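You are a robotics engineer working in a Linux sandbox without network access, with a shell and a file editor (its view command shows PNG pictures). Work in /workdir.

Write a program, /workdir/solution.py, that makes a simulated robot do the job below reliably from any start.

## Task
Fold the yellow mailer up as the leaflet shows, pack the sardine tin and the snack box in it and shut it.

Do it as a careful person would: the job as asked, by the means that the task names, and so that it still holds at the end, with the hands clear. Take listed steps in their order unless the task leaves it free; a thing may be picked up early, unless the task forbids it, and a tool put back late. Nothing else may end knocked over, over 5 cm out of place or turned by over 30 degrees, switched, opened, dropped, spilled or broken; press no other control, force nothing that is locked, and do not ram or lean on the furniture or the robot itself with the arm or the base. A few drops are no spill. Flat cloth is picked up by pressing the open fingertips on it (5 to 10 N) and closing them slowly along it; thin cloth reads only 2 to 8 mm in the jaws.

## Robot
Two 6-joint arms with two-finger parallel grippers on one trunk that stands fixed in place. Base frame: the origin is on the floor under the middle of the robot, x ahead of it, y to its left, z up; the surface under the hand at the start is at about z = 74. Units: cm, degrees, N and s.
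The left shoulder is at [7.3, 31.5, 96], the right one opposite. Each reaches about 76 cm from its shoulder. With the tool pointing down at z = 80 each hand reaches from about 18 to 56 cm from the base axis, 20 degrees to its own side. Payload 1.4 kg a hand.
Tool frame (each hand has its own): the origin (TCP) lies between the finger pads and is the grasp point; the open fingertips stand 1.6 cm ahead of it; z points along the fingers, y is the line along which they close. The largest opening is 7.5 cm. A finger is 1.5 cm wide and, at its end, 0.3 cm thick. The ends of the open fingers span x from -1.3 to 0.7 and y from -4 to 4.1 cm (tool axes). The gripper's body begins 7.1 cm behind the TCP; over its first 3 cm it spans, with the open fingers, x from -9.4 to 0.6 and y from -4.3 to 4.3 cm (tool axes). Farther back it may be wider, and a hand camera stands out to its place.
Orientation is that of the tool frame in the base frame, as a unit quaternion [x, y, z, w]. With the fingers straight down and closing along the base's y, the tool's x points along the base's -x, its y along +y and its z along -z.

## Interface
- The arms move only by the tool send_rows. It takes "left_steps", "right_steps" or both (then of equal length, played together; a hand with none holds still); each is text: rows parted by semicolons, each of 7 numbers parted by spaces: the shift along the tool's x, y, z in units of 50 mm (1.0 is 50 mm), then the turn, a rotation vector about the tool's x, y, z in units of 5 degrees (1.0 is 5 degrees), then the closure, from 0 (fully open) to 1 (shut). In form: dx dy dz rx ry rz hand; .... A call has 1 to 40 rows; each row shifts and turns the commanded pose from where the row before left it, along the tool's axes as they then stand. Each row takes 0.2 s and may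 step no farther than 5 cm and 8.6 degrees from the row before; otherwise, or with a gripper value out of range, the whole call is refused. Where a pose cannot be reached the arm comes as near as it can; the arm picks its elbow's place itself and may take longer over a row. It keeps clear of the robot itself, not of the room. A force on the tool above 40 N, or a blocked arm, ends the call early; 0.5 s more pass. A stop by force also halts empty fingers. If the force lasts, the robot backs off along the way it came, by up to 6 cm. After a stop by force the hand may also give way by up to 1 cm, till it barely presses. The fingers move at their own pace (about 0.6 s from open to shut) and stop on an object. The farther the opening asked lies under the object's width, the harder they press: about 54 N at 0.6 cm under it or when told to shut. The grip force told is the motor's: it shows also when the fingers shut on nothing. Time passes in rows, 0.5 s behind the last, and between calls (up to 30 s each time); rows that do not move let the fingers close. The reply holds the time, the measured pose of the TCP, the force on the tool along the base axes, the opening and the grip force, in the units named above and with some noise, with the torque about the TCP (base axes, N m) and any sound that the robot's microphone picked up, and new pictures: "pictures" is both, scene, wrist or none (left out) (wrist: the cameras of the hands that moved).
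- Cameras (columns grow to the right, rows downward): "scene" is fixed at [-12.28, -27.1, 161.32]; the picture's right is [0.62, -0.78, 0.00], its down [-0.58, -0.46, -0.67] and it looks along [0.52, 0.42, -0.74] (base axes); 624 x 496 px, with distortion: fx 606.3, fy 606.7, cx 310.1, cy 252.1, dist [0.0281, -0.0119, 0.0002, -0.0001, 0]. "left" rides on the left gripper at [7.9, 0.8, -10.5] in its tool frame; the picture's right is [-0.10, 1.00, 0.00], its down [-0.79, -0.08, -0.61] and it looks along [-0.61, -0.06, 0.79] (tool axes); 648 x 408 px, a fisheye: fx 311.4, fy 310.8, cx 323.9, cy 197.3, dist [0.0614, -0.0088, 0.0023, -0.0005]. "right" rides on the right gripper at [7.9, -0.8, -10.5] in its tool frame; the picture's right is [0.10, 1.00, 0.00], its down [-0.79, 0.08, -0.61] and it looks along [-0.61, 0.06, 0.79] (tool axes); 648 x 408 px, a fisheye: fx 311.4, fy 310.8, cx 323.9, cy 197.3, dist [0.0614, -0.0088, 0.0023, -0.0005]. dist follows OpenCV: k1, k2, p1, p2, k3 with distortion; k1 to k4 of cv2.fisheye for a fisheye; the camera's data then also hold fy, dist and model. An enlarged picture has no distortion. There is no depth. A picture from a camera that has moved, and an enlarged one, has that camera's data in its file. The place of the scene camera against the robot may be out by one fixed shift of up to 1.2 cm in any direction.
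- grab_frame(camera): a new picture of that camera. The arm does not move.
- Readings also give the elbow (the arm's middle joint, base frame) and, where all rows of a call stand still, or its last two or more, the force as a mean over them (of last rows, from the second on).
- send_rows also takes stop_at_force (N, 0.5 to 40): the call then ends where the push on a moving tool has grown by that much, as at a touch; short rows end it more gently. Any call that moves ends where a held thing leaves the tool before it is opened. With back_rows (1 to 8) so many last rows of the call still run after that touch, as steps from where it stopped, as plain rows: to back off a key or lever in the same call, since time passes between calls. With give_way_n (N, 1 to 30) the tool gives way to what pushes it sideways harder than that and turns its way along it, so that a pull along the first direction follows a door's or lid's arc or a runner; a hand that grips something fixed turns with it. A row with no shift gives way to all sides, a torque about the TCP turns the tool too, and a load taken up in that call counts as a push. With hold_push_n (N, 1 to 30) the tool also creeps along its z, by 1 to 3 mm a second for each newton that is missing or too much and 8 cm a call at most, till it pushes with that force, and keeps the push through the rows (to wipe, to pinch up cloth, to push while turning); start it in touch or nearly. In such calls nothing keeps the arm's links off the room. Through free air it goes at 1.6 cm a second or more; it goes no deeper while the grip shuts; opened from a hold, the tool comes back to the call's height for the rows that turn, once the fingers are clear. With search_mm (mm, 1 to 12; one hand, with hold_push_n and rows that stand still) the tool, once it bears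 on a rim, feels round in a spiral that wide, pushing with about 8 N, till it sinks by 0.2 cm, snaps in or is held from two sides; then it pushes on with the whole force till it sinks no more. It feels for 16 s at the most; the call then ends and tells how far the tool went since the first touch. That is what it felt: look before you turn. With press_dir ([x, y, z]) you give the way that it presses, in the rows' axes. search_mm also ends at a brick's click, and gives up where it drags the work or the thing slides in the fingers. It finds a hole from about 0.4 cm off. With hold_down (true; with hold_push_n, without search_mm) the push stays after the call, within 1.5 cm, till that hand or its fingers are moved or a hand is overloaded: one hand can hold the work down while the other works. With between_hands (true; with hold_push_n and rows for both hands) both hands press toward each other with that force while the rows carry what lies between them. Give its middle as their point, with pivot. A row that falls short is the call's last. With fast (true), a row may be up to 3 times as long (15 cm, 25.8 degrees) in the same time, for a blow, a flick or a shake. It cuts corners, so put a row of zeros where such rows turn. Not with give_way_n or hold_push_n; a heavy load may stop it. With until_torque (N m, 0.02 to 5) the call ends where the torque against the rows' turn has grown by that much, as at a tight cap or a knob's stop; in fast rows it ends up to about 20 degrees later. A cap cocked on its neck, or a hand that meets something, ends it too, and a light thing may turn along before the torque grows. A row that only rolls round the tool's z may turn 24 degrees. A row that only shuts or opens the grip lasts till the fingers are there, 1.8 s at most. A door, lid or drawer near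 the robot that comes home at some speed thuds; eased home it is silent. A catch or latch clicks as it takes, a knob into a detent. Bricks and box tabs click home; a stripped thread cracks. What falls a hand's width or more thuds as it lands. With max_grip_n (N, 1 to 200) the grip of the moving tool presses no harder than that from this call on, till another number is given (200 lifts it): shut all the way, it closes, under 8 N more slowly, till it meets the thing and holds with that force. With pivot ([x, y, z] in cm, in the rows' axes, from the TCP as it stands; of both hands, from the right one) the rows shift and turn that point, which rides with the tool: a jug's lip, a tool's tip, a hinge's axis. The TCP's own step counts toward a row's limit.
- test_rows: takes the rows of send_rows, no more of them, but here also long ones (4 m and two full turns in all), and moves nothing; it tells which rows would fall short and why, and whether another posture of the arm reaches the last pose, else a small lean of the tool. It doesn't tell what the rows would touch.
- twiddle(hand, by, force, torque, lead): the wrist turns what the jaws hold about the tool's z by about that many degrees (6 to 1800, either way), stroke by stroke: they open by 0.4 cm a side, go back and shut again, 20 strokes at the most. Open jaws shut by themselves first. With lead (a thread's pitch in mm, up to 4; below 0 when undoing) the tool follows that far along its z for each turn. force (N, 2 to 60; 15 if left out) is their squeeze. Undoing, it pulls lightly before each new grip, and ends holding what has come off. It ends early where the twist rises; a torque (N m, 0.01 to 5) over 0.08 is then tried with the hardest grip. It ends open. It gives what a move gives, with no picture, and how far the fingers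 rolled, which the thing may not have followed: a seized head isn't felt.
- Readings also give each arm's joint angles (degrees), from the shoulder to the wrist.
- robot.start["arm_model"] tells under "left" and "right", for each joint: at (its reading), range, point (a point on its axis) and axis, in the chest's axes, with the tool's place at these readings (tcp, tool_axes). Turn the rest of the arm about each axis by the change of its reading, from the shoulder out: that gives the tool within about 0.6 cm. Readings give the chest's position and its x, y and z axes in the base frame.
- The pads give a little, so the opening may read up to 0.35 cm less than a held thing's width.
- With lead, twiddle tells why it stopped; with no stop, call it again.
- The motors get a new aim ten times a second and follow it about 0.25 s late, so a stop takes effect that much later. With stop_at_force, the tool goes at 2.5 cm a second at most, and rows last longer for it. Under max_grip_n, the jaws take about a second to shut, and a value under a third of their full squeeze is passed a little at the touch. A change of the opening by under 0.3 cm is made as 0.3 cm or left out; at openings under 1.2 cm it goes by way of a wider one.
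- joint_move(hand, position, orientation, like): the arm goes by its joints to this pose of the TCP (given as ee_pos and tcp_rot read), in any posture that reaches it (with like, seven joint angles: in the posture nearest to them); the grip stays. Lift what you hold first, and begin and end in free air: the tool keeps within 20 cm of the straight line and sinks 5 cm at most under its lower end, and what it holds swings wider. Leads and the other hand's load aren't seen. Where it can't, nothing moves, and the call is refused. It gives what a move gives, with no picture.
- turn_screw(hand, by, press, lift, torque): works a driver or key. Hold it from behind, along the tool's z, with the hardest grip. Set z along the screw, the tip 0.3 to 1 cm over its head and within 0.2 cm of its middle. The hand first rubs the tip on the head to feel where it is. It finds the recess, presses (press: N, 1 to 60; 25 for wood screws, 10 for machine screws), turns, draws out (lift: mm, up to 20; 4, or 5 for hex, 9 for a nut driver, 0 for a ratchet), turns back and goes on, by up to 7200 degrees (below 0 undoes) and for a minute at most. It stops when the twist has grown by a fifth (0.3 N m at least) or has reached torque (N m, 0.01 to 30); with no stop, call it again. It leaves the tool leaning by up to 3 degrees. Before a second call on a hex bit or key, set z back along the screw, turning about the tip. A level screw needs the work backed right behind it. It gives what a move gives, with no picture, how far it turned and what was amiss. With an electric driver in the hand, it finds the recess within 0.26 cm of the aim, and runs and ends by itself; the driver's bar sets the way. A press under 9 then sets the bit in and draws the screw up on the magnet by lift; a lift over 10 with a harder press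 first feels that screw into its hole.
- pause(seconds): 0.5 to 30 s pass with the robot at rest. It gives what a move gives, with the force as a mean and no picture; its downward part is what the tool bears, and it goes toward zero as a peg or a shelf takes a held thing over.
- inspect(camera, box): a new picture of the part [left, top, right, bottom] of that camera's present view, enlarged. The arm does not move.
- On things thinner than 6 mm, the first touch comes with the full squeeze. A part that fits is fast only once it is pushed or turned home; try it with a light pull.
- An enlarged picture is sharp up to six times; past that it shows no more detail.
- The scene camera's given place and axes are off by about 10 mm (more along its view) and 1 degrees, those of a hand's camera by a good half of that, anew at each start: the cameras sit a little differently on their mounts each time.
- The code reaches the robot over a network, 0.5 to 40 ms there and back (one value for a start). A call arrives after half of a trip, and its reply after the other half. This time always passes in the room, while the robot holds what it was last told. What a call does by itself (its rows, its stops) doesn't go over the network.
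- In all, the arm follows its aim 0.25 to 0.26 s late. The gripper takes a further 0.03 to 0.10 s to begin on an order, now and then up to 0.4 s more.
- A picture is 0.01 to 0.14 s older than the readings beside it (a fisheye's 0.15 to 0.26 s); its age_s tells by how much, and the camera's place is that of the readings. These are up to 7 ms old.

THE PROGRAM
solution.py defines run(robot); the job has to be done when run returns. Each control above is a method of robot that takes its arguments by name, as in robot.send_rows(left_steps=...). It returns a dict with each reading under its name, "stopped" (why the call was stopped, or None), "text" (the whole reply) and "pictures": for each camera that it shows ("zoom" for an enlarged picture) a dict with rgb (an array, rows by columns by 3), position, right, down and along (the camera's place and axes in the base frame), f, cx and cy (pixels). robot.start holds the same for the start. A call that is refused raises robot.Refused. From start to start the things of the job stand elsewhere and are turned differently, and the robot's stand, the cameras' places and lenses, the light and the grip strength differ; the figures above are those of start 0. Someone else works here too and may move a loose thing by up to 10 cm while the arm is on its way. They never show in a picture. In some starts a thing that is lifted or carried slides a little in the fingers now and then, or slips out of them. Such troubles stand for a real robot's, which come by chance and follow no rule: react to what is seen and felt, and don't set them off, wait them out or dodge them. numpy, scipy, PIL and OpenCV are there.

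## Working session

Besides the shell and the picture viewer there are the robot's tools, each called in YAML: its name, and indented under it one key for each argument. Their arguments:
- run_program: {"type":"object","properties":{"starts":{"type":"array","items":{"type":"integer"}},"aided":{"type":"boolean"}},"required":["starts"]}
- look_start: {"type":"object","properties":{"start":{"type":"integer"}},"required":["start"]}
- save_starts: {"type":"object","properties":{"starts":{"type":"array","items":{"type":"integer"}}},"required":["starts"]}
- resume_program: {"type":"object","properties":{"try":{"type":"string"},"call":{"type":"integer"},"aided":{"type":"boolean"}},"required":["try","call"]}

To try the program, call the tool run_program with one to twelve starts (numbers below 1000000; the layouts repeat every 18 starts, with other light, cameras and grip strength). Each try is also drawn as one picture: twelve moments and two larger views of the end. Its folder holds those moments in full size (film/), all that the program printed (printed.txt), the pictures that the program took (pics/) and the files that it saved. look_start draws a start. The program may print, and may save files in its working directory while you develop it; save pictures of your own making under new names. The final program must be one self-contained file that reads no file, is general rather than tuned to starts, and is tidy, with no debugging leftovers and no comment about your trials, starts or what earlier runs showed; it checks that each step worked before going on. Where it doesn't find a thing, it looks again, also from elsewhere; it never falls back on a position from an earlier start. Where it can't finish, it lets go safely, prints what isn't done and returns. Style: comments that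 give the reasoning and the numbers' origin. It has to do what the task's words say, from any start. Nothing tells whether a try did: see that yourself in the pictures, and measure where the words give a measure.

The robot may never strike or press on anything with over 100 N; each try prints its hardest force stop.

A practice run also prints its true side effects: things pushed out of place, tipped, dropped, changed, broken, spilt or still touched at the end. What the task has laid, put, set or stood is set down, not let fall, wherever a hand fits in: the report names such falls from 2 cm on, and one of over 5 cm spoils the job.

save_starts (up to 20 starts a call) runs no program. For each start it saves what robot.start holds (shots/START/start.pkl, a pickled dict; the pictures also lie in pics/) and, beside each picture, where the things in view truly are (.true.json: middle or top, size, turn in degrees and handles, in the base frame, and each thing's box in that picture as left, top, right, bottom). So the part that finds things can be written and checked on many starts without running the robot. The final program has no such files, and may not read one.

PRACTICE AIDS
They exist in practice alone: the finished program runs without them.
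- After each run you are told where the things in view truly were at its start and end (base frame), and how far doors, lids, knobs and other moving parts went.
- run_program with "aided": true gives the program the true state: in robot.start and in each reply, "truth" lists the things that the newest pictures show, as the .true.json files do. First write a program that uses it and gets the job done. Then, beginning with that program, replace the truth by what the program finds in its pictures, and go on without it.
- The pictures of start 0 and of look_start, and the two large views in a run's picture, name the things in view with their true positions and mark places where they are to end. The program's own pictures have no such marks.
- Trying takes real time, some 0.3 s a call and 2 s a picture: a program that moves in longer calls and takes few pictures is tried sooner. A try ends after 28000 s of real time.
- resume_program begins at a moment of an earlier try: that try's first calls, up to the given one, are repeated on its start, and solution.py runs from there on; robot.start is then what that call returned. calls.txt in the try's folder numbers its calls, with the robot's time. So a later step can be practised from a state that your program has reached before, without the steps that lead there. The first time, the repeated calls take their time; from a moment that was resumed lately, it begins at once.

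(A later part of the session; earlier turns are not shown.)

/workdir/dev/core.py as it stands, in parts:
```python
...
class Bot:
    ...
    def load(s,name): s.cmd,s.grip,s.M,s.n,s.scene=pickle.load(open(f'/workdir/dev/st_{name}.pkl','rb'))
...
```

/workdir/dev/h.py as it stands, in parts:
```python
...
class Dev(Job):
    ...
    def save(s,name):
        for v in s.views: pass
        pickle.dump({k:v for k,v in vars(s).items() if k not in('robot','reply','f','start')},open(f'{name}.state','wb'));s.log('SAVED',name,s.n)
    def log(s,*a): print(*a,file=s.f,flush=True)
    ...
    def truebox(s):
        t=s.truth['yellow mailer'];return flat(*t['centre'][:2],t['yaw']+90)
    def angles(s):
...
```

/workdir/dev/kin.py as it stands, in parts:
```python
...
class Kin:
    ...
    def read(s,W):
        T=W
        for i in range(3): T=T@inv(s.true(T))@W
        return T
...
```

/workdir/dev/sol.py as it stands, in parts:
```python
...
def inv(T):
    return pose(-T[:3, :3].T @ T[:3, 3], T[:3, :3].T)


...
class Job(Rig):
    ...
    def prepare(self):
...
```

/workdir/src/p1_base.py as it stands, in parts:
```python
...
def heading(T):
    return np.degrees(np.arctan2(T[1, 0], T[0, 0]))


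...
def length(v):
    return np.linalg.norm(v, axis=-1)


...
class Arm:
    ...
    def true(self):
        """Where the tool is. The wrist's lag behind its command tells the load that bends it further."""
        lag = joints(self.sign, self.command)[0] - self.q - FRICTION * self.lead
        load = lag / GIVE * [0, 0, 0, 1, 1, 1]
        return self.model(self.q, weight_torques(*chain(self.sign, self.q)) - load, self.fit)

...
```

```bash
cd /workdir && cat src/p5_job.py
```

```text
# ---------------------------------------------------------------- the job

# Views of the blank that tell most about the arms: the tool's lean away from the shoulder, its
# lean to the outside, its roll, and the distance from the TCP to the blank.
FIRST_VIEWS = [(-10, 0, 0, 17), (-10, -20, -50, 15), (-25, 30, 50, 15), (-25, 0, 100, 15)]
SECOND_VIEWS = [(-10, -20, -100, 15), (-25, 0, -100, 15), (-10, 30, -50, 15), (-30, 50, 60, 20), (-40, 30, 100, 15),
                (-10, 0, 100, 15)]
LOOKOUTS = [(48, 27), (36, 42), (60, 30), (30, 22), (62, 42)]
CARRY = 2.6         # cm over the bench: just enough to pass over the other item
# The hand's outermost points: the camera, the fingers' sloping backs, their outer sides and their ends.
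HAND_CORNERS = np.array([[x, sign * y, z] for x, y, z in ((9.8, 1.5, -10.5), (9.8, 1.5, -13.5), (-9.4, 5, -5), (-4.6, 5, -2.7),
                                                          (0.7, 6.2, -5), (0, 4, 1.6)) for sign in (1, -1)])


class Job(Rig):

    def __init__(self, robot):
        super().__init__(robot)
        self.box = None                                 # the mailer's frame
        self.angles = dict.fromkeys(PANELS, 0.0)        # its creases
        self.holder = self.offset = None                # the arm that holds the front wall, and how exactly
        self.items = [Item("sardine tin", "blue", (9.9, 5.1), 5.6, 25, False), Item("snack box", "red", (11.5, 5.2), 5.2, 9, True)]
        self.free = self.room = None                    # where the bench is bare, and how far that reaches
        self.views, self.frames, self.sightings = [], [], {arm: [] for arm in self.arms}

    # ---- moving in the mailer's frame

    def other(self, arm):
        return self.right if arm is self.left else self.left

    def placed(self, plan):
        return {arm: [(w if arm.sign > 0 else w.mirrored()).moved(self.box) for w in (ways if isinstance(ways, list) else [ways])]
                for arm, ways in plan.items()}

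    def go(self, arm, ways, **options):
        return self.move(self.placed({arm: ways}), **options)

    def reach(self, arm, ways, **options):
        return self.settle(self.placed({arm: ways}), **options)

    def travel(self, arm, ways):
        self.fly(arm, self.placed({arm: ways})[arm])

    def jaws(self, arm, gap, **options):
        return self.move({arm: arm.aim.but(gap=gap)}, **options)

    def wait(self, seconds):
        self.call("pause", seconds=seconds)

    def where(self, arm, point=TIP):
        """A point of the tool in the mailer's frame."""
        return apply(inv(self.box) @ arm.true(), point)

    def rest(self, *arms):
        """High and to its own side, out of the other arm's way."""
        for arm in arms:
            w = way([30, 38 * arm.sign, TABLE + 20], rot(z=-30 * arm.sign) @ DOWN, 7.5)
            if length(arm.aim.point - w.point) > 0.5:
                self.fly(arm, w)

    # ---- looking

    def look(self, arm):
        self.move({arm: arm.aim}, still=2)          # the picture is a quarter of a second old
        return View(self.call("grab_frame", camera=arm.name)["pictures"][arm.name], arm.camera())

    def look_from_scene(self):
        picture = self.call("grab_frame", camera="scene")["pictures"]["scene"]
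        return View(picture, camera_pose(picture))

    def viewpoint(self, arm, target, lean, aside, roll, distance):
        toward = np.degrees(np.arctan2(target[1] - 30 * arm.sign, target[0] - 6))
        R = rot(z=toward) @ rot(y=lean) @ rot(-aside * arm.sign) @ rot(z=roll * arm.sign) @ DOWN
        return way(target, R, 7.5, pt=[-4, 0, distance]).but(pt=TIP)

    def search(self):
        self.views = [View(p, camera_pose(p)) for p in self.robot.start["pictures"].values()]
        self.rest(*self.arms)
        self.views += [self.look_from_scene()] + [self.look(arm) for arm in self.arms]
        self.box = find_blank(self.views)
        if self.box is None:
            raise Trouble("the mailer is not to be seen")

    def survey(self, viewpoints):
        """Both cameras look at the flat blank from several sides, to learn where the hands truly are."""
        self.frames.append(self.box)
        for arm in self.arms:
            for viewpoint in viewpoints:
                targets = [self.box[:3, 3] * (1 - t) + t * np.array([38, 5 * arm.sign, TABLE]) for t in (0, 0.4, 0.8)]
                ways = [w for w in (self.viewpoint(arm, p + [2, 0, 0], *viewpoint) for p in targets) if arm.margin(w) > 6]
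                if not ways:
                    continue
                self.fly(arm, ways[0])
                view = self.look(arm)
                self.views.append(view)
                frame = find_blank([view], self.box)
                if frame is None:
                    continue
                frame, _, count, _ = fit_outline(view, frame, {}, [3, 3, 3, 6, 6, 6], {}, (24, 12, 6, 3))
                if count >= 90:
                    self.sightings[arm].append((arm.q, view, inv(view.camera) @ frame, len(self.frames) - 1))
            self.rest(arm)
        self.frames, self.misses = calibrate(self.sightings, self.frames)
        self.box = self.frames[-1]

    def locate(self, arm, **loose):
        """Looks at the mailer, and corrects its frame and the angles of the loose creases."""
        self.travel(arm, overlook())
        self.measure(self.look(arm), {name.replace("_", " "): spread for name, spread in loose.items()})
        if self.holder:
            self.note_grip()

    # ---- holding and moving the mailer

    def drag(self, goal):
        """The open fingertips press on the floor panel and slide the flat blank to the goal."""
        arm = self.left if self.box[1, 3] + goal[1, 3] > -10 else self.right
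        touch = way([0, 0, CARD], rot(z=20) @ across(), 7.5)
        self.travel(arm, touch.moved(pose([0, 0, 9])))
        self.reach(arm, touch.moved(pose([0, 0, 1])))
        self.go(arm, touch.but(force=[0, 0, -8]), step=0.2, still=1)
        self.box = goal
        self.reach(arm, touch.but(force=[0, 0, -8]), step=1, turn=2, within=0.6)
        self.go(arm, [touch, touch.moved(pose([0, 0, 9]))])
        self.rest(arm)

    def implied(self):
        """The mailer's frame as the holding hand's pose implies it."""
        grip = wall_grip(90) if self.holder.sign > 0 else wall_grip(90).mirrored()
        frame, crease = self.holder.true() @ inv(grip.T), [-HALF_X, grip.point[1], CARD / 2]
        turn = np.degrees(np.arctan2(-frame[0, 1], frame[1, 1]))
        return flat(*(apply(frame, crease) - rot(z=turn) @ crease)[:2], turn)

    def note_grip(self):
        self.offset = inv(self.box) @ self.implied()

    def follow(self):
        self.box = self.implied() @ inv(self.offset)

    def held(self, angle=90, motion=np.eye(4)):
        """The holding hand's way for the front wall at this angle and the mailer so moved."""
        self.angles["front"] = angle
        return wall_grip(angle).moved(motion @ (self.offset if self.holder.sign > 0 else MIRROR @ self.offset @ MIRROR))

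    def take_hold(self, arm):
        gap = 3 if self.angles["front"] > 85 else 7.5
        angle = min(90, self.angles["front"] + 15)
        self.travel(arm, [wall_grip(angle, gap, 11).moved(pose([0, 0, 3])), wall_grip(angle, gap, 6.5)])
        self.reach(arm, wall_grip(angle, gap), step=2)
        self.jaws(arm, 0, still=1, max_grip_n=200)
        if not 0.1 < arm.opening < 0.5:
            raise Trouble("the front wall is not between the fingers")
        self.holder = arm
        self.note_grip()

    def let_go(self):
        arm = self.holder
        self.reach(arm, self.held())
        self.follow()
        self.jaws(arm, 2.8, still=1)
        self.holder = None
        self.go(arm, wall_grip(90, back=12))

    def carry(self, x, y, turn, angle=90):
        lifted = self.held(angle, pose([0, 0, 0.4]))
        self.go(self.holder, lifted)
        self.box = flat(x, y, turn)
        self.go(self.holder, lifted, step=1, turn=2)
        self.reach(self.holder, self.held(angle))
        self.follow()

    def work_place(self, arm):
        """The mailer's y at which the arm has room to come in low from its side."""
        return min(-2, self.room["left"] - 42) if arm is self.left else max(2, self.room["right"] + 39)

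    # ---- folding

    def raise_front_wall(self):
        """A flat wall can't be got under. So the jaws span it from crease to edge and tip it up, a little more each time."""
        arm = self.left
        for _ in range(6):
            self.locate(self.right, front=12)
            self.travel(self.right, beside())
            if self.angles["front"] > 52:
                return
            lean, tip = (0, 28) if self.angles["front"] < 8 else (20, 48)
            self.travel(arm, pinch(-2.5, lean, z=9))
            self.reach(arm, pinch(-2.5, lean, z=1))
            self.go(arm, pinch(-2.5, lean, press=25), step=0.1)
            self.jaws(arm, 2, still=2, max_grip_n=12)
            gap = arm.opening
            x = self.where(arm, pinch(0, lean, gap=gap).pt)[0]
            self.go(arm, pinch(tip, lean, x, gap=gap, press=25 - tip / 5).but(gap=2), turn=3)
            self.wait(4)
            self.angles["front"] = 0.55 * self.angles["front"] + (14 if lean == 0 else 24 if gap > 5.5 else 48)
            self.go(arm, [pinch(0, lean, x, press=10), pinch(0, lean, z=0.8)], max_grip_n=200)
            self.travel(arm, [pinch(0, lean, z=9), beside()])
        raise Trouble("the front wall stays down")

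    def break_back_crease(self):
        """One hand pins the back wall while the other tips the floor up; laid down again, the lid stands off the bench."""
        arm = self.other(self.holder)
        pin = way([9.7, 6.5, CARD], across(25), 0)
        self.travel(arm, [beside(), pin.moved(pose([0, 6, 10]))])
        self.reach(arm, pin.moved(pose([0, 0, 1])))
        self.go(arm, pin.but(force=[0, 0, -16]), step=0.15)
        # The front wall leans outward meanwhile, which keeps its hand off the other one.
        ways = [self.held(wall, rolled(floor)) for floor, wall in ((12, 78), (25, 66), (40, 56), (55, 48), (70, 44))]
        self.go(self.holder, ways, step=1.5, turn=3)
        self.wait(8)
        self.go(self.holder, ways[3:1:-1], step=1.5, turn=3)
        self.go(arm, [pin, pin.moved(pose([-1, 13, 11]))])
        self.go(self.holder, ways[1::-1], step=1.5, turn=3)
        self.reach(self.holder, self.held())
        self.follow()
        self.angles["back"] = 28

    def raise_back_wall(self):
        """The lid is pushed over to 145 degrees and kept there, so that the back wall stays nearly upright."""
        arm, start = self.other(self.holder), self.angles["back"] + 2
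        entry = [lid_push(start, 15, y, 2.2, 16, 0) for y in (17.5, 10.5)]
        self.travel(arm, [beside(), entry[0].moved(pose([-3, 3, 6]))])
        self.reach(arm, entry[0])
        self.go(arm, entry[1], step=1.5)
        rows = [row for row in LID_PUSH if row[0] > start + 10]
        last = lid_push(149, 8.3, 7.5, 0, 62, 10).but(force=[-1.5, 0, -3])
        self.move(self.placed({arm: [lid_push(*row[:6]) for row in rows] + [last],
                               self.holder: [self.held(row[6]) for row in rows]}), step=1.5, turn=4)
        self.wait(20)
        rows = LID_PUSH[-2:0:-1]
        self.move(self.placed({arm: [lid_push(*row[:6]) for row in rows],
                               self.holder: [self.held(min(90, row[6])) for row in rows]}), step=2)
        self.go(arm, lid_push(75, 14.3, 20, 1, 20, 3))
        self.reach(self.holder, self.held())
        self.follow()
        self.angles["back"] = 82
        self.travel(arm, beside())

    def fold_ears(self, arm):
        self.travel(arm, [beside(), way([-8, 19, 6], slanted(42, 5, -90), 0)])
        ways = [front_ear_push(*row) for row in FRONT_EAR]
        self.reach(arm, ways[0])
        self.go(arm, ways[1:], step=1.5, still=12)
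        self.go(arm, ways[-2:3:-1] + [way([-1, 14, 5], slanted(42, 0, -90))], step=2)
        self.angles[arm.name + " front ear"] = 88
        self.follow()
        self.travel(arm, [way([-1, 20, 9], slanted(42, 0, -60)), way([9, 22, 7], slanted(30, 2, 10))])
        ways = [back_ear_push(self.angles["back"], *row) for row in BACK_EAR]
        self.reach(arm, ways[0])
        self.go(arm, ways[1:], step=1.5, still=12)
        self.go(arm, ways[-2:3:-1] + [way([0, 14, 4], slanted(30, 20, 10)), way([2, 19, 5], slanted(28, 8, 5))], step=2)
        self.angles[arm.name + " back ear"] = 88
        self.follow()

    def straighten_back_wall(self, arm):
        """An ear can't be rolled in while its wall leans by more than 8 degrees."""
        ways = [way([x, y, 3.5], slanted(24), 0) for x, y in ((9.5, 18), (9.5, 8.5), (6.5, 8.5))]
        self.go(arm, ways[:2])
        self.go(arm, ways[2].but(force=[-3, 0, 0]), step=0.5)
        self.wait(5)
        self.go(arm, ways[1::-1])
        self.angles["back"] = 84
        self.follow()

    def roll_side(self, arm):
        self.travel(arm, way([1, 27, 6], along(58, -22), 0))
        self.go(self.holder, self.held(90, heeled(10)), step=1, turn=2)
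        self.reach(arm, way([1, 26, 1.2], along(58, -22)))
        self.go(arm, way([1, 21.8, 1.2], along(58, -22)))
        ways = [side_push(*row) for row in SIDE_PUSH]
        self.move(self.placed({arm: ways[0], self.holder: self.held()}), step=1, turn=2)
        for w in ways[1:]:
            self.go(arm, w, step=1.5)
        self.reach(arm, side_grip(3.2, 1.2, 9.3, press=3), step=0.7, within=0.5, tries=2)
        self.go(arm, side_grip(0, 1.2), still=2, max_grip_n=200)
        if arm.opening > 1.0:
            raise Trouble(f"the {arm.name} wall doesn't fold double")
        # A light grip guides the inner wall down while the palm presses its tabs into their slots.
        self.jaws(arm, 0, max_grip_n=10)
        heard = "".join(self.go(arm, side_grip(0, 0.8, press=press, pt=PALM), step=0.3, still=2) for press in (12, 20, 28))
        self.go(arm, side_grip(0, 1.6), step=0.5)
        self.jaws(arm, 3, max_grip_n=200)
        self.go(arm, side_grip(3, 9).moved(pose([-2.5, 0, 0])))
        self.angles.update({f"{arm.name} {name}": 90 for name in ("front ear", "back ear", "outer", "top", "inner")}, back=88.5)
        self.follow()
        self.travel(arm, beside())
        return heard.count("click")

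    def fold_wing(self, arm):
        aside = way([2, 22, 12], across(65), 5)
        self.travel(arm, [beside(), aside])
        ways = [wing_push(*row) for row in WING_PUSH]
        self.reach(arm, ways[0])
        self.go(arm, ways[1:], step=1.5)
        self.go(arm, wing_pinch(3.2), step=1, still=1)
        self.jaws(arm, 1.7, max_grip_n=20)
        self.wait(4)
        self.go(arm, [wing_push(*row[:4]) for row in WING_PUSH[:4:-1]] + [wing_push(60, 5, 0.6, 7.5), aside], step=1.5, max_grip_n=200)
        self.angles[arm.name + " wing"] = 93
        self.follow()
        self.travel(arm, beside())

    def place_backstop(self, arm):
        self.travel(arm, [beside(), way([10, 19, 8], slanted(20), 0), backstop().moved(pose([3, 14, 1])), backstop().moved(pose([2, 0, 0.5]))])
        self.reach(arm, backstop(), step=1)

    def remove_backstop(self, arm):
        self.travel(arm, [backstop().moved(pose([2, 0, 0.5])), backstop().moved(pose([3, 14, 1])), way([10, 19, 8], slanted(20)), beside()])

    def fold_tuck(self, arm):
        self.travel(arm, [tuck_grip(0, 4, 7).moved(pose([-5, 3, 0])), tuck_grip(0, 4, 5)])
        self.reach(arm, tuck_grip(0, 4))
        self.jaws(arm, 0, still=1, max_grip_n=30)
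        self.go(arm, [tuck_grip(angle) for angle in (20, 40, 60, 80)], turn=4)
        self.wait(3)
        self.go(arm, [tuck_grip(angle).but(torque=[0, 0, 0]) for angle in (60, 44)], turn=4)
        self.jaws(arm, 3, max_grip_n=200)
        self.go(arm, tuck_grip(44, 3, 9).but(torque=[0, 0, 0]))
        self.angles["tuck"] = 41

    def shut(self, arm):
        prop = self.other(arm)
        self.travel(arm, [way([-3, 8, 26], slanted(45, 25, -30), 7.5), corner_pinch(0, 41, 100, off=3)])
        self.reach(arm, corner_pinch(0, 41, 100, off=1))
        box, propped = self.box, self.where(prop)[0]
        for w in [corner_pinch(*row) for row in CORNER] + [lid_drive(*row) for row in DRIVE]:
            self.box = box @ pose([apply(inv(box) @ prop.true(), TIP)[0] - propped, 0, 0])
            self.settle(self.placed({arm: w, prop: backstop(max(0, w.force[0])).moved(inv(self.box) @ box)}),
                        tries=2, within=0.45, gain=0.6, step=1, turn=4)
        arm.trim = np.zeros(6)
        for press in (6, 12):
            self.go(arm, lid_press(-0.8, press), step=1, still=2)
        self.go(arm, lid_press(-0.8, 0, 8))
        self.remove_backstop(prop)
        self.travel(arm, [lid_press(-0.8, 0, 14), beside()])
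        self.angles.update(lid=90, tuck=90)

    # ---- the goods

    def hunt(self, item, views=()):
        """Finds the item in these pictures, or else by looking round, first where it was last."""
        found = [f for f in (find_item(view, item) for view in views) if f]
        last = np.array([45, 0, TABLE]) if item.frame is None else item.frame[:3, 3]
        spots = [np.array([x, sign * y, TABLE]) for x, y in LOOKOUTS for sign in (1, -1)]
        for spot in [None] + sorted(spots, key=lambda p: length(p - last)):
            if found:
                item.frame = min(found, key=lambda f: f[1])[0]
                return
            if spot is None:
                view = self.look_from_scene()
            else:
                arm = self.left if spot[1] > 0 else self.right
                self.rest(self.other(arm))
                self.fly(arm, self.viewpoint(arm, spot, -22, 0, 0, 26))
                view = self.look(arm)
            found = [f for f in [find_item(view, item)] if f]
        raise Trouble(f"the {item.name} is not to be seen")

    def awkward(self, arm, ways):
        """Infinite if a pose is out of reach or at the robot's body; else the more the hand may hit, the higher."""
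        corners = np.concatenate([apply(w.T, HAND_CORNERS) for w in ways])
        margin = min(arm.margin(w) for w in ways)
        if margin < 4 or (corners[:, 0] + 9 * (np.abs(corners[:, 1]) > 42)).min() < 17.5:
            return np.inf
        low = corners[corners[:, 2] < TABLE + 12]
        return 10 / margin + (1 - map_coordinates(self.free, [low[:, 0] - MAP_X[0], low[:, 1] - MAP_Y[0]], order=1)).sum()

    def slide(self, item):
        """An item that no hand can take is drawn nearer by the fingertips."""
        top = item.frame[:3, 3] + [0, 0, 2]
        arm = self.left if top[1] > 0 else self.right
        shift = np.array([46, 24 * arm.sign, top[2]]) - top
        shift *= min(1, 14 / length(shift))
        choices = []
        for lean in (0, 20, 42):
            for roll in (0, 45, -45, 90, -90):
                touch = way(top, self.viewpoint(arm, top, -lean, 0, 0, 0).T[:3, :3] @ rot(z=roll), 2.2)
                choices.append([touch.moved(pose(d)) for d in ([0, 0, 7], [0, 0, 0.7], [0, 0, 0], shift, shift + [0, 0, 7])])
        ways = min(choices, key=lambda ways: self.awkward(arm, ways))
        if self.awkward(arm, ways) == np.inf:
            raise Trouble(f"the {item.name} is out of reach")
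        self.fly(arm, ways[0])
        seen = find_item(self.look(arm), item)
        if seen and length(seen[0][:2, 3] - top[:2]) > 1:
            item.frame = seen[0]
            return
        self.settle({arm: ways[1]})
        self.move({arm: ways[2].but(force=[0, 0, -4])}, step=0.2)
        self.move({arm: ways[3].but(force=[0, 0, -4])}, step=1)
        self.move({arm: [ways[3], ways[4]]})
        item.frame = pose(shift) @ item.frame
        self.hunt(item, [self.look(arm)])

    def pick(self, item):
        """Takes the item by its long sides and gives the arm and its lean, or None if it has to try again."""
        def grasp(turn, lean, back):
            w = way([0, 0, 0.4], rot(z=turn) @ along(0, -lean), 7.5).moved(item.frame)
            return w.but(T=w.T @ pose([0, 0, -back]))

        cost, arm, turn, lean = min(((self.awkward(arm, [grasp(turn, lean, back) for back in (0, 11)]) + abs(lean - 15) / 30 - arm.sign,
                                      arm, turn, lean) for arm in self.arms for turn in (0, 180) for lean in (0, 15, 30, 42)),
                                    key=lambda choice: choice[0])
        if cost == np.inf:
            return self.slide(item)
        self.rest(self.other(arm))
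        for back in (11, 5.5):          # it may have been moved while the arm was on its way
            self.fly(arm, grasp(turn, lean, back))
            seen = find_item(self.look(arm), item)
            if not seen:
                self.rest(arm)
                return self.hunt(item, [self.look(arm)])
            change = inv(item.frame) @ seen[0]
            item.frame = seen[0] @ flat(0, 0, 180 * (change[0, 0] < 0), 0)
            if length(change[:2, 3]) > 3 or abs(change[0, 1]) > sind(12):
                return None
        self.settle({arm: grasp(turn, lean, 3.5)})
        self.settle({arm: grasp(turn, lean, 0)}, step=1.5)
        self.jaws(arm, 0, still=1, max_grip_n=item.grip)
        if abs(arm.opening - item.width + 0.1) < 0.4:
            return arm, lean
        self.release(arm, 7.5)

    def release(self, arm, gap):
        self.jaws(arm, gap, still=1, max_grip_n=200)
        self.move({arm: arm.aim.but(T=pose([0, 0, 8]) @ arm.aim.T, force=[0, 0, 0])})

    def deliver(self, item, route):
        """Carries the item along route(arm, lean) and sets it down at its end. Gives the arm that did."""
        for _ in range(10):
            held = self.pick(item)
            if not held:
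                continue
            arm, (*path, down) = held[0], route(*held)
            try:
                self.move({arm: [arm.aim.moved(pose([0, 0, CARRY]))] + path}, step=2.5, turn=5)
                self.settle({arm: path[-1]})
                self.settle({arm: down.moved(pose([0, 0, 1.1]))}, step=1.5)
                self.move({arm: down.but(force=[0, 0, -2])}, step=0.4, still=1)
                if arm.opening < item.width - 0.6:
                    raise Trouble("the fingers are empty")
            except Trouble:
                item.frame = flat(*arm.true()[:2, 3], 0)
                self.release(arm, 7.5)
                self.rest(arm)
                self.hunt(item, [self.look(arm)])
                continue
            self.release(arm, item.width + 0.7)
            item.frame = flat(*down.point[:2], heading(down.T))
            return arm
        raise Trouble(f"the {item.name} can't be got hold of")

    def park(self, item, y):
        """The left hand lays it on the free bench to the far left. What it can't reach is first put in the middle."""
        def bare(x):
            return self.free[int(x - 7 - MAP_X[0]):int(x + 11 - MAP_X[0]), int(y - 5 - MAP_Y[0]):int(y + 6 - MAP_Y[0])].mean()

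        def route(arm, lean):
            x = max(range(30, 41), key=lambda x: bare(x) - 0.002 * abs(x - 33))
            points = [(36, 25, CARRY), (x, 38, CARRY), (x, y, CARRY), (x, y, 0)] if arm is self.left else [(38, -2, CARRY), (38, -2, 0.1)]
            return [way([px, py, TABLE + 0.3 + z], along(0, -lean)) for px, py, z in points]

        for _ in range(3):
            if self.deliver(item, route) is self.left:
                return
        raise Trouble(f"the {item.name} stays in the way")

    def pack(self, item, level):
        def route(arm, lean):
            ways = [way([x, y, z], across(lean, -4)) for x, y, z in ((-3, 30, CARRY), (-2.5, 19, 9), (-2, 0, 9), (0, 0, 9), (0, 0, level + 0.3))]
            return self.placed({arm: ways})[arm]

        arm = self.deliver(item, route)
        self.travel(arm, [way([-4, 0, 13], across(20, -4)), beside()])

    # ---- all in order

    def measure_room(self):
        """How far the bench is free: ahead, to the left and to the right."""
        seen = np.max([view.from_above(view.green) for view in self.views], axis=0) > 0.5
        seen |= cv2.dilate(footprint(self.box).astype(np.uint8), np.ones((5, 5))) > 0
        self.free = cv2.blur(cv2.morphologyEx(seen.astype(np.float32), cv2.MORPH_CLOSE, np.ones((2, 2))), (3, 3))
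        ahead = self.free[:, np.abs(MAP_Y - self.box[1, 3] / 2) < 14].mean(1)
        aside = self.free[(MAP_X > 42) & (MAP_X < 62)].mean(0)
        self.room = {"far": min(MAP_X[(MAP_X > 56) & (ahead < 0.5)], default=MAP_X[-1]),
                     "left": min(MAP_Y[(MAP_Y > 20) & (aside < 0.75)], default=MAP_Y[-1]),
                     "right": max(MAP_Y[(MAP_Y < -20) & (aside < 0.3)], default=MAP_Y[0])}

    def prepare(self):
        self.search()
        self.survey(FIRST_VIEWS)
        self.measure_room()
        for item, y in zip(self.items, (47, 58)):
            self.hunt(item, self.views)
            self.park(item, y)
        self.rest(self.left)
        self.locate_blank()
        x = min(37, self.room["far"] - 32)
        self.drag(flat(x, 1, np.interp(x, [31, 37], [-12, 10])))
        self.survey(SECOND_VIEWS)
        self.measure_room()

    def locate_blank(self):
        arm = self.left if self.box[1, 3] > -5 else self.right
        self.fly(arm, self.viewpoint(arm, self.box[:3, 3] + [2, 0, 0], -20, 0, 0, 18))
        view = self.look(arm)
        self.views.append(view)
        self.box = find_blank([view], self.box)
        self.measure(view, {})
        self.rest(arm)

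    def measure(self, view, loose):
        frame, self.angles, count, _ = fit_outline(view, self.box, self.angles, [1, 1, 0.1, 0.3, 0.3, 3], loose, (16, 8, 4))
        self.box = flat(*frame[:2, 3], heading(frame))

    def fill(self):
        self.carry(40, -3, 0)
        self.let_go()
        self.rest(self.right)
        self.locate(self.left, lid=4)
        self.rest(self.left)
        for item, level in zip(self.items, (CARD, CARD + 2)):
            self.pack(item, level)

    def fold_up(self):
        self.raise_front_wall()
        self.take_hold(self.left)
        self.carry(min(38.5, self.room["far"] - 32), -2, -5)
        self.locate(self.right)
        self.break_back_crease()
        self.carry(41, self.work_place(self.right), -15, 100)
        self.locate(self.right, back=6)
        self.raise_back_wall()
        for arm in (self.right, self.left):
            self.hold_for(arm, 39)
            self.locate(arm, back=5)
            self.fold_ears(arm)
            if self.angles["back"] < 86:
                self.straighten_back_wall(arm)
            self.roll_side(arm)

    def hold_for(self, arm, x, y=None):
        """The other hand holds the mailer where this one can work on it."""
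        if self.holder is arm:
            self.let_go()
            self.travel(arm, beside())
        if self.holder is None:
            self.locate(self.other(arm))
            self.take_hold(self.other(arm))
        self.carry(x, self.work_place(arm) if y is None else y, -2 * arm.sign)

    def close_up(self):
        for arm in (self.right, self.left):
            self.hold_for(arm, 40.5, -2 * arm.sign)
            self.locate(arm, lid=4)
            self.fold_wing(arm)
        self.carry(41, -2.5, -4)
        self.let_go()
        self.place_backstop(self.right)
        self.locate(self.left, lid=4)
        self.fold_tuck(self.left)
        self.shut(self.left)
```

```bash
cd /workdir && cat dev/h.py dev/dry.py dev/l.sh dev/build.sh solution.py dev/mont.py; ls runs | tail -5; ls runs/$(ls runs | tail -1)
```

```text
"""harness: logging, truth, save/resume"""
import sol,pickle,sys,time,os
from sol import *
np.set_printoptions(suppress=True,precision=2,linewidth=220)
AB={'front wall':'FW','back wall':'BW','lid':'L','tuck flap':'T'}
for s_ in('left','right'):
    for n_,k_ in(('front ear','FE'),('back ear','BE'),('outer wall','O'),('wall top','P'),('inner wall','I'),('lid wing','W')): AB[f'{s_} {n_}']=s_[0]+k_
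class Dev(Job):
    quiet=False
    def __init__(s,robot,load=None):
        s.f=open('log.txt','w');s.n=0;s.truth={};s.now={};s.note(robot.start);s.start=int(os.getcwd().split('start')[-1])
        if load:
            s.robot,s.reply=robot,robot.start
            vars(s).update(pickle.load(open(f'/workdir/runs/{load[0]:03d}_start{s.start}/{load[1]}.state','rb')));s.note(robot.start)
            for a in s.arms: a.update(robot.start)
        else: super().__init__(robot)
    def save(s,name):
        for v in s.views: pass
        pickle.dump({k:v for k,v in vars(s).items() if k not in('robot','reply','f','start')},open(f'{name}.state','wb'));s.log('SAVED',name,s.n)
    def log(s,*a): print(*a,file=s.f,flush=True)
    def note(s,r):
        if 'truth' in r: s.now={t['name'].replace('yellow mailer ',''):t for t in r['truth']};s.truth.update(s.now)
    def call(s,control,**k):
        r=super().call(control,**k);s.n+=1;s.note(r)
        x=[l for l in r['text'].split('\n') if l and not l.startswith(('time','left_','right_','chest','left joints','right joints','stops so far','stopped in','picture','left:','right:','scene:','zoom:'))]
        s.extra=getattr(s,'extra',[])+([r['stopped']] if r.get('stopped') else [])+[l[:150] for l in x];return r
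    def truebox(s):
        t=s.truth['yellow mailer'];return flat(*t['centre'][:2],t['yaw']+90)
    def angles(s):
        o=' '.join(f"{AB.get(n,n)}{t['now']:.0f}" for n,t in sorted(s.now.items()) if 'now' in t and abs(t['now'])>1.5 and not(n[0] in'lr' and n!='lid' and abs(t['now']-90)<2.6))
        t=s.now.get('yellow mailer')
        if t and s.box is not None:
            D=inv(s.box)@s.truebox();o+=f" dM({D[0,3]:.1f},{D[1,3]:.1f},{heading(D):.0f})"+(f"t{t['tilt']}" if t['tilt'] else '')
        for n in('sardine tin','snack box'):
            if n in s.now:
                c=np.array(s.now[n]['centre']);k='_'+n
                if length(c-getattr(s,k,c*0))>1: o+=f" {n[:3]}{c.round(1).tolist()},{s.now[n]['yaw']:.0f}";setattr(s,k,c)
        return o
    def move(s,plan,**k):
        try: return super().move(plan,**k)
        finally:
            f=sys._getframe(1)
            while f.f_code.co_name in('go','fly','travel','move','settle','jaws','reach'): f=f.f_back
            if f.f_code.co_name!='look': s.show(f'{f.f_code.co_name}:{f.f_lineno}',plan)
    def show(s,tag,arms=()):
        o='';B=s.box if s.box is not None else np.eye(4)
        for a in arms:
            p=apply(inv(B)@a.true(),a.aim.pt);e=p-apply(inv(B),a.aim.point);F=B[:3,:3].T@s.reply[a.name+'_force']
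            o+=f" {a.name[0].upper()}({p[0]:.1f},{p[1]:.1f},{p[2]:.1f})"+(f"e({e[0]:.1f},{e[1]:.1f},{e[2]:.1f})" if length(e)>.35 else '')+(f"F({F[0]:.0f},{F[1]:.0f},{F[2]:.0f})" if length(F)>5 else '')+f" o{a.opening}"
        s.log(f"#{s.n} {tag} t{s.reply['time']:.0f}{o} | {s.angles()}",*s.extra);s.extra=[]
    def look(s,arm):
        v=super().look(arm);pickle.dump((v.lens,v.camera,s.box,s.truth,arm.q),open(f'v{s.n:03d}_{arm.name[0]}.pkl','wb'));return v
    def snap(s,name,c=(0,0,3),half=25):
        v=s.look_from_scene();p=apply(s.box,c);u=v.project(p);k=half*v.lens['f']/length(p-v.camera[:3,3])
        r=s.call('inspect',camera='scene',box=[int(b) for b in(max(0,u[0]-k),max(0,u[1]-k*.8),min(624,u[0]+k),min(496,u[1]+k*.8))]);cv2.imwrite(f's{s.n:03d}_{name}.png',r['pictures']['zoom']['rgb'][:,:,::-1])
    def cam(s,arm,name):
        v=s.look(arm);cv2.imwrite(f's{s.n:03d}_{name}.png',v.lens['rgb'][:,:,::-1]);return v
import sys;sys.path.insert(0,'/workdir/dev')
import sol,pickle,box as OB
from sol import *
np.set_printoptions(suppress=True,precision=1,linewidth=200)
class R: start=pickle.load(open('/workdir/shots/15/start.pkl','rb'))
rec=[];ctx=['',False]
_rows=Arm.rows_to
def rows_to(a,w):
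    s=_rows(a,w);rec.append((a,w,ctx[0],ctx[1],J.box,dict(J.angles),J.other(a).aim,J.other(a).aim_q,a.aim_q));return s
Arm.rows_to=rows_to
Arm.true=lambda a:a.aim.T if hasattr(a,"aim") else a.read
SPH=np.array([[np.cos(u)*np.cos(v),np.sin(u)*np.cos(v),np.sin(v)] for u in np.arange(0,6.28,.5) for v in(-1.57,-1,-.5,0,.5,1)])
def pts(a,w,q,d=.9):
    H=apply(w.T,OB.handpts(w.gap,d)[:,:3]);_,P,_=chain(a.sign,q)
    C=[P[4],P[3],(P[3]+P[4])/2]+[P[3]+(P[2]-P[3])*t for t in(.2,.4,.6,.8,1)]
    return H,np.concatenate([c+SPH*(4 if i<3 else 3.3) for i,c in enumerate(C)])
def pandist(n,Q):
    OB.PAN['_']=(0,0,0,PANELS[n][3]);return OB.pandist('_',Q)
class Dry(Job):
    def call(s,c,**k):
        for a in s.arms: a.opening=max(.22,a.aim.gap) if a.aim.gap!=2 else (6.5 if s.angles["front"]<25 else 4.3)
        return dict(text='',stopped=None)
    def move(s,plan,**k):
        f=sys._getframe(1);tr=False
        while f.f_code.co_name in('go','move','settle','jaws','reach','travel','rest','fly'): tr|=f.f_code.co_name=='fly';f=f.f_back
        ctx[:]=f'{f.f_code.co_name}:{f.f_lineno}',tr
        try: return super().move(plan,**k)
        except Trouble as e:
            print('TROUBLE',ctx[0],e,[[(joints(a.sign,w.T)[0].round().tolist()) for w in(ws if isinstance(ws,list) else [ws])] for a,ws in plan.items()])
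            for a,ws in plan.items(): a.aim=(ws[-1] if isinstance(ws,list) else ws);a.aim=a.aim.but(gap=a.aim.gap if a.aim.gap is not None else 3)
            return ''
    def look(s,a): pass
    def measure(s,*a): pass
def report(lim=1.5):
    from scipy.spatial import cKDTree
    out={}
    for a,w,tag,tr,B,A,ow,oq,q in rec:
        H,W=pts(a,w,q);o=out.setdefault((tag,a.name[0],round(B[1,3])),{});P=np.r_[H,W]
        def note(k,v,l):
            if v<l: o[k]=round(float(min(o.get(k,99),v)),1)
        note('ik',joints(a.sign,chain(a.sign,q)[0])[1],5)
        Q=P[(P[:,2]<95)&(np.abs(P[:,1])<34)]
        if len(Q): note('body',Q[:,0].min(),18)
        note('other',cKDTree(np.concatenate(pts(J.other(a),ow,oq))).query(P)[0].min(),3)
        F=fold(A)
        for n in PANELS:
            if tr: note(n,pandist(n,apply(inv(B@F[n]),H)).min(),lim)
            note('W '+n,pandist(n,apply(inv(B@F[n]),W)).min(),1)
    for k,o in out.items():
        if o: print(k,o)
def sweep(sel=lambda t:True):
    Z=np.full((len(MAP_X),len(MAP_Y)),99.)
    for a,w,tag,tr,B,A,ow,oq,q in rec:
        if not sel(tag): continue
        P=np.concatenate(pts(a,w,q,.6));i=np.round(P[:,0]-MAP_X[0]).astype(int);j=np.clip(np.round(P[:,1]-MAP_Y[0]).astype(int),0,150);np.minimum.at(Z,(i,j),P[:,2]-TABLE)
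    return Z
def setup(far=76,left=45,right=-40):
    global J
    rec.clear();J=Dry(R);x=min(37,far-32);J.box=flat(x,1,np.interp(x,[31,37],[-12,10]));J.room=dict(left=left,right=right,far=far);J.rest(*J.arms);rec.clear();return J
if __name__=='__main__':
    J=setup(*map(float,sys.argv[1:]));J.fold_up();J.carry(40,-3,0);J.let_go();J.rest(*J.arms);n=len(rec);J.close_up();report();print(len(rec)*.2,'s')
if __name__=='__main__' and 0:
    del rec[n:];Z=sweep()
    for x in range(72,18,-2): print(x,''.join((f'{int(max(0,z)):x}' if z<12 else '.') for z in Z[int(x-MAP_X[0]):int(x-MAP_X[0])+2,125:25:-1].min(0)))
    print('   '+''.join(f'{y:<10}' for y in range(50,-50,-10)))
#!/bin/bash
/workdir/dev/last.sh ${1:-2} ${2:-600} | grep -v ' fix ' | sed -E 's/ (LBE|LFE|LIW|LOW|LWT|RFE|RBE|RIW|ROW|RWT|FW|BW)=(88|89|90|91|92)//g' | cut -c1-${3:-230}
#!/bin/bash
cat /workdir/src/p*.py > /workdir/dev/sol.py
import sys,importlib,traceback
sys.path.insert(0,'/workdir/dev')
def run(robot):
    import exp; importlib.reload(exp)
    try: exp.run(robot)
    except Exception: open('log.txt','a').write(traceback.format_exc()[-900:])
#!/usr/bin/env python3
import sys,cv2,numpy as np,os
# mont.py out cols width files...
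out,cols,w=sys.argv[1],int(sys.argv[2]),int(sys.argv[3])
ims=[]
for f in sys.argv[4:]:
    im=cv2.imread(f); s=w/im.shape[1]
    im=cv2.resize(im,None,fx=s,fy=s,interpolation=cv2.INTER_AREA if s<1 else cv2.INTER_CUBIC)
    cv2.putText(im,os.path.basename(f)[:-4],(4,14),0,0.45,(255,0,255),1)
    ims.append(im)
rows=[]
for i in range(0,len(ims),cols):
    r=ims[i:i+cols]; h=max(x.shape[0] for x in r)
    row=np.zeros((h,w*cols,3),np.uint8)
    for j,x in enumerate(r): row[:x.shape[0],j*w:j*w+min(w,x.shape[1])]=x[:,:w]
    rows.append(row)
cv2.imwrite(out,np.vstack(rows))
060_start15
061_start15
062_start15
062_start2
062_start9
calls.txt
film
film.png
fr.pkl
log.txt
pics
printed.txt
solution.py
```

```bash
cd /workdir && cat dev/last.sh; ls shots/15 shots/15/pics; python3 -c "
import json
for t in json.load(open('shots/15/pics/000_scene.true.json')): print(t)
" | cut -c1-330; nproc; free -g
```

```text
#!/bin/bash
# last.sh [cols width]: log + montage of last run
rm -f /tmp/v.png; d=$(ls -d /workdir/runs/* | tail -1); echo $d; cat $d/log.txt; cd $d; ls s[0-9]*.png >/dev/null 2>&1 && /workdir/dev/mont.py /tmp/v.png ${1:-3} ${2:-500} s[0-9]*.png
shots/15:
pics
start.pkl

shots/15/pics:
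000_left.json
000_left.png
000_left.true.json
000_right.json
000_right.png
000_right.true.json
000_scene.json
000_scene.png
000_scene.true.json
time_s
things
2
               total        used        free      shared  buff/cache   available
Mem:               3           0           3           0           0           3
Swap:              0           0           0
```

```bash
cd /workdir && python3 -c "
import json
for t in json.load(open('shots/15/pics/000_scene.true.json'))['things']: print(t)
" | cut -c1-330 | head -30
```

```text
{'name': 'yellow mailer', 'centre': [41.2, 0.2, 74.1], 'size': [20.6, 12.3, 0.3], 'yaw': -81.0, 'tilt': 0, 'foot_top_z': [74.0, 74.3], 'box': [214, 259, 318, 372]}
{'name': 'sardine tin', 'centre': [54.1, 31.5, 75.0], 'size': [10.4, 5.6, 2.0], 'yaw': -29.0, 'tilt': 0, 'foot_top_z': [74.0, 76.0], 'box': [265, 161, 314, 191]}
{'name': 'yellow mailer inside', 'top': [41.6, 0.2, 74.3], 'size': [16.2, 9.6], 'yaw': -81.0}
{'name': 'snack box', 'centre': [59.5, -28.3, 75.0], 'size': [11.5, 5.2, 2.0], 'yaw': 142.0, 'tilt': 0, 'foot_top_z': [74.0, 76.0], 'box': [375, 402, 454, 464]}
{'name': 'saltine stack', 'centre': [50.2, 48.2, 78.3], 'size': [4.9, 4.9, 8.6], 'yaw': -83.0, 'tilt': 0, 'foot_top_z': [74.0, 82.6], 'box': [240, 94, 269, 139]}
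{'name': 'tomato paste can', 'centre': [50.2, 57.0, 78.3], 'size': [5.2, 5.2, 8.6], 'yaw': -83.0, 'tilt': 0, 'foot_top_z': [74.0, 82.6], 'box': [233, 70, 258, 113]}
{'name': 'saltine stack', 'centre': [59.0, 57.0, 78.3], 'size': [4.9, 4.9, 8.6], 'yaw': -97.0, 'tilt': 0, 'foot_top_z': [74.0, 82.6], 'box': [271, 65, 294, 108]}
{'name': 'salsa jar', 'centre': [59.0, 48.2, 78.0], 'size': [5.2, 5.2, 8.0], 'yaw': -97.0, 'tilt': 0, 'foot_top_z': [74.0, 82.0], 'box': [280, 91, 303, 131]}
{'name': 'drying sachet pack', 'centre': [54.2, -51.0, 79.2], 'size': [4.6, 2.2, 10.4], 'yaw': -83.0, 'tilt': 0, 'foot_top_z': [74.0, 84.4]}
{'name': 'storage caddy', 'centre': [56.2, 74.5, 77.0], 'size': [20.4, 13.7, 6.0], 'yaw': -90.0, 'tilt': 0, 'foot_top_z': [74.0, 80.0], 'box': [221, 14, 291, 85]}
{'name': 'yellow mailer left inner wall', 'centre': [38.1, 20.4, 74.1], 'handles': [[37.7, 22.7, 74.1]], 'moves': 'turns', 'axis': [0.99, 0.15, 0.0], 'pivot': [38.6, 17.3, 74.1], 'now': 0.0, 'shut_open': [90.0, 0.0], 'box': [196, 213, 259, 252]}
{'name': 'tomato paste can', 'centre': [67.8, 48.2, 78.3], 'size': [5.2, 5.2, 8.6], 'yaw': -97.0, 'tilt': 0, 'foot_top_z': [74.0, 82.6], 'box': [317, 82, 341, 125]}
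{'name': 'salsa jar', 'centre': [67.8, 57.0, 78.0], 'size': [5.2, 5.2, 8.0], 'yaw': -83.0, 'tilt': 0, 'foot_top_z': [74.0, 82.0], 'box': [307, 61, 329, 100]}
{'name': 'yellow mailer right inner wall', 'centre': [44.4, -20.0, 74.1], 'handles': [[44.7, -22.3, 74.1]], 'moves': 'turns', 'axis': [-0.99, -0.15, 0.0], 'pivot': [43.9, -16.9, 74.1], 'now': 0.0, 'shut_open': [90.0, 0.0], 'box': [270, 380, 348, 440]}
{'name': 'yellow mailer left wall top', 'centre': [38.6, 17.0, 74.1], 'moves': 'turns', 'axis': [0.99, 0.15, 0.0], 'pivot': [38.7, 16.6, 74.1], 'now': 0.0, 'shut_open': [90.0, 0.0], 'box': [204, 234, 261, 255]}
{'name': 'yellow mailer right front ear', 'centre': [34.1, -13.8, 74.1], 'handles': [[34.9, -15.9, 74.1]], 'moves': 'turns', 'axis': [-0.99, -0.15, 0.0], 'pivot': [33.5, -11.1, 74.1], 'now': -0.0, 'shut_open': [90.0, 0.0], 'box': [219, 371, 262, 410]}
```

```bash
cd /workdir && python3 - <<'E'
s=open('dev/h.py').read()
s=s.replace("def angles(s):","def state(s):").replace("{s.angles()}","{s.state()}")
s=s.replace("        for v in s.views: pass\n","")
s=s.replace("for k,v in vars(s).items() if k not in('robot','reply','f','start')}","for k,v in {**vars(s),'views':[],'sightings':{}}.items() if k not in('robot','reply','f','start')}")
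s=s.replace("pickle.dump((v.lens,v.camera,s.box,s.truth,arm.q),","pickle.dump(dict(lens=v.lens,camera=v.camera,box=s.box,truth=s.truth,q=arm.q,angles=s.angles,tag=sys._getframe(2).f_code.co_name),")
s+='''    def trueangles(s):
        M={'front wall':'front','back wall':'back','lid':'lid','tuck flap':'tuck'}
        for a in('left','right'):
            for n,k in(('front ear',)*2,('back ear',)*2,('outer wall','outer'),('wall top','top'),('inner wall','inner'),('lid wing','wing')): M[f'{a} {n}']=f'{a} {k}'
        return {M[n]:t['now'] for n,t in s.truth.items() if n in M}
    cheat=True
    def measure(s,view,loose):
        b0=s.box;A0=dict(s.angles);r=super().measure(view,loose)
        if 'yellow mailer' not in s.truth: return r
        T=s.trueangles();D=inv(s.truebox())@s.box;D0=inv(s.truebox())@b0
        s.log(f"  MEASURE err({D[0,3]:.2f},{D[1,3]:.2f},{heading(D):.1f}) prior({D0[0,3]:.1f},{D0[1,3]:.1f},{heading(D0):.0f})",*[f"{n} {A0[n]:.0f}>{s.angles[n]:.1f}/{T.get(n,-99):.1f}" for n in loose],getattr(s,'count',''))
        if s.cheat:
            if length(D[:2,3])>.8 or abs(heading(D))>3: s.box=s.truebox();s.log('  CHEAT box')
            for n in loose:
                if n in T and abs(T[n]-s.angles[n])>4: s.angles[n]=T[n];s.log('  CHEAT',n)
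        return r
    def survey(s,v):
        t=time.process_time();super().survey(v);D=inv(s.truebox())@s.box if s.truth else np.eye(4)
        s.log('SURVEY',[len(x) for x in s.sightings.values()],'rms',np.sqrt(np.mean(s.misses**2)).round(2),'err',D[:2,3],round(heading(D),1),'cpu',round(time.process_time()-t))
        for a in s.arms: s.log('  ',a.fit)
    def measure_room(s):
        super().measure_room();s.log('ROOM',s.room)
'''
open('dev/h.py','w').write(s)
open('dev/exp.py','w').write('''from h import *
def run(robot):
    J=Dev(robot);J.prepare();J.save('a')
''')
open('solution.py','w').write('''import sys,importlib,traceback
sys.path.insert(0,'/workdir/dev')
def run(robot):
    for m in('sol','h','exp'): sys.modules.pop(m,None)
    import exp
    try: exp.run(robot)
    except Exception: open('log.txt','a').write(traceback.format_exc()[-900:])
''')
E
dev/build.sh
```

```text
(no output)
```

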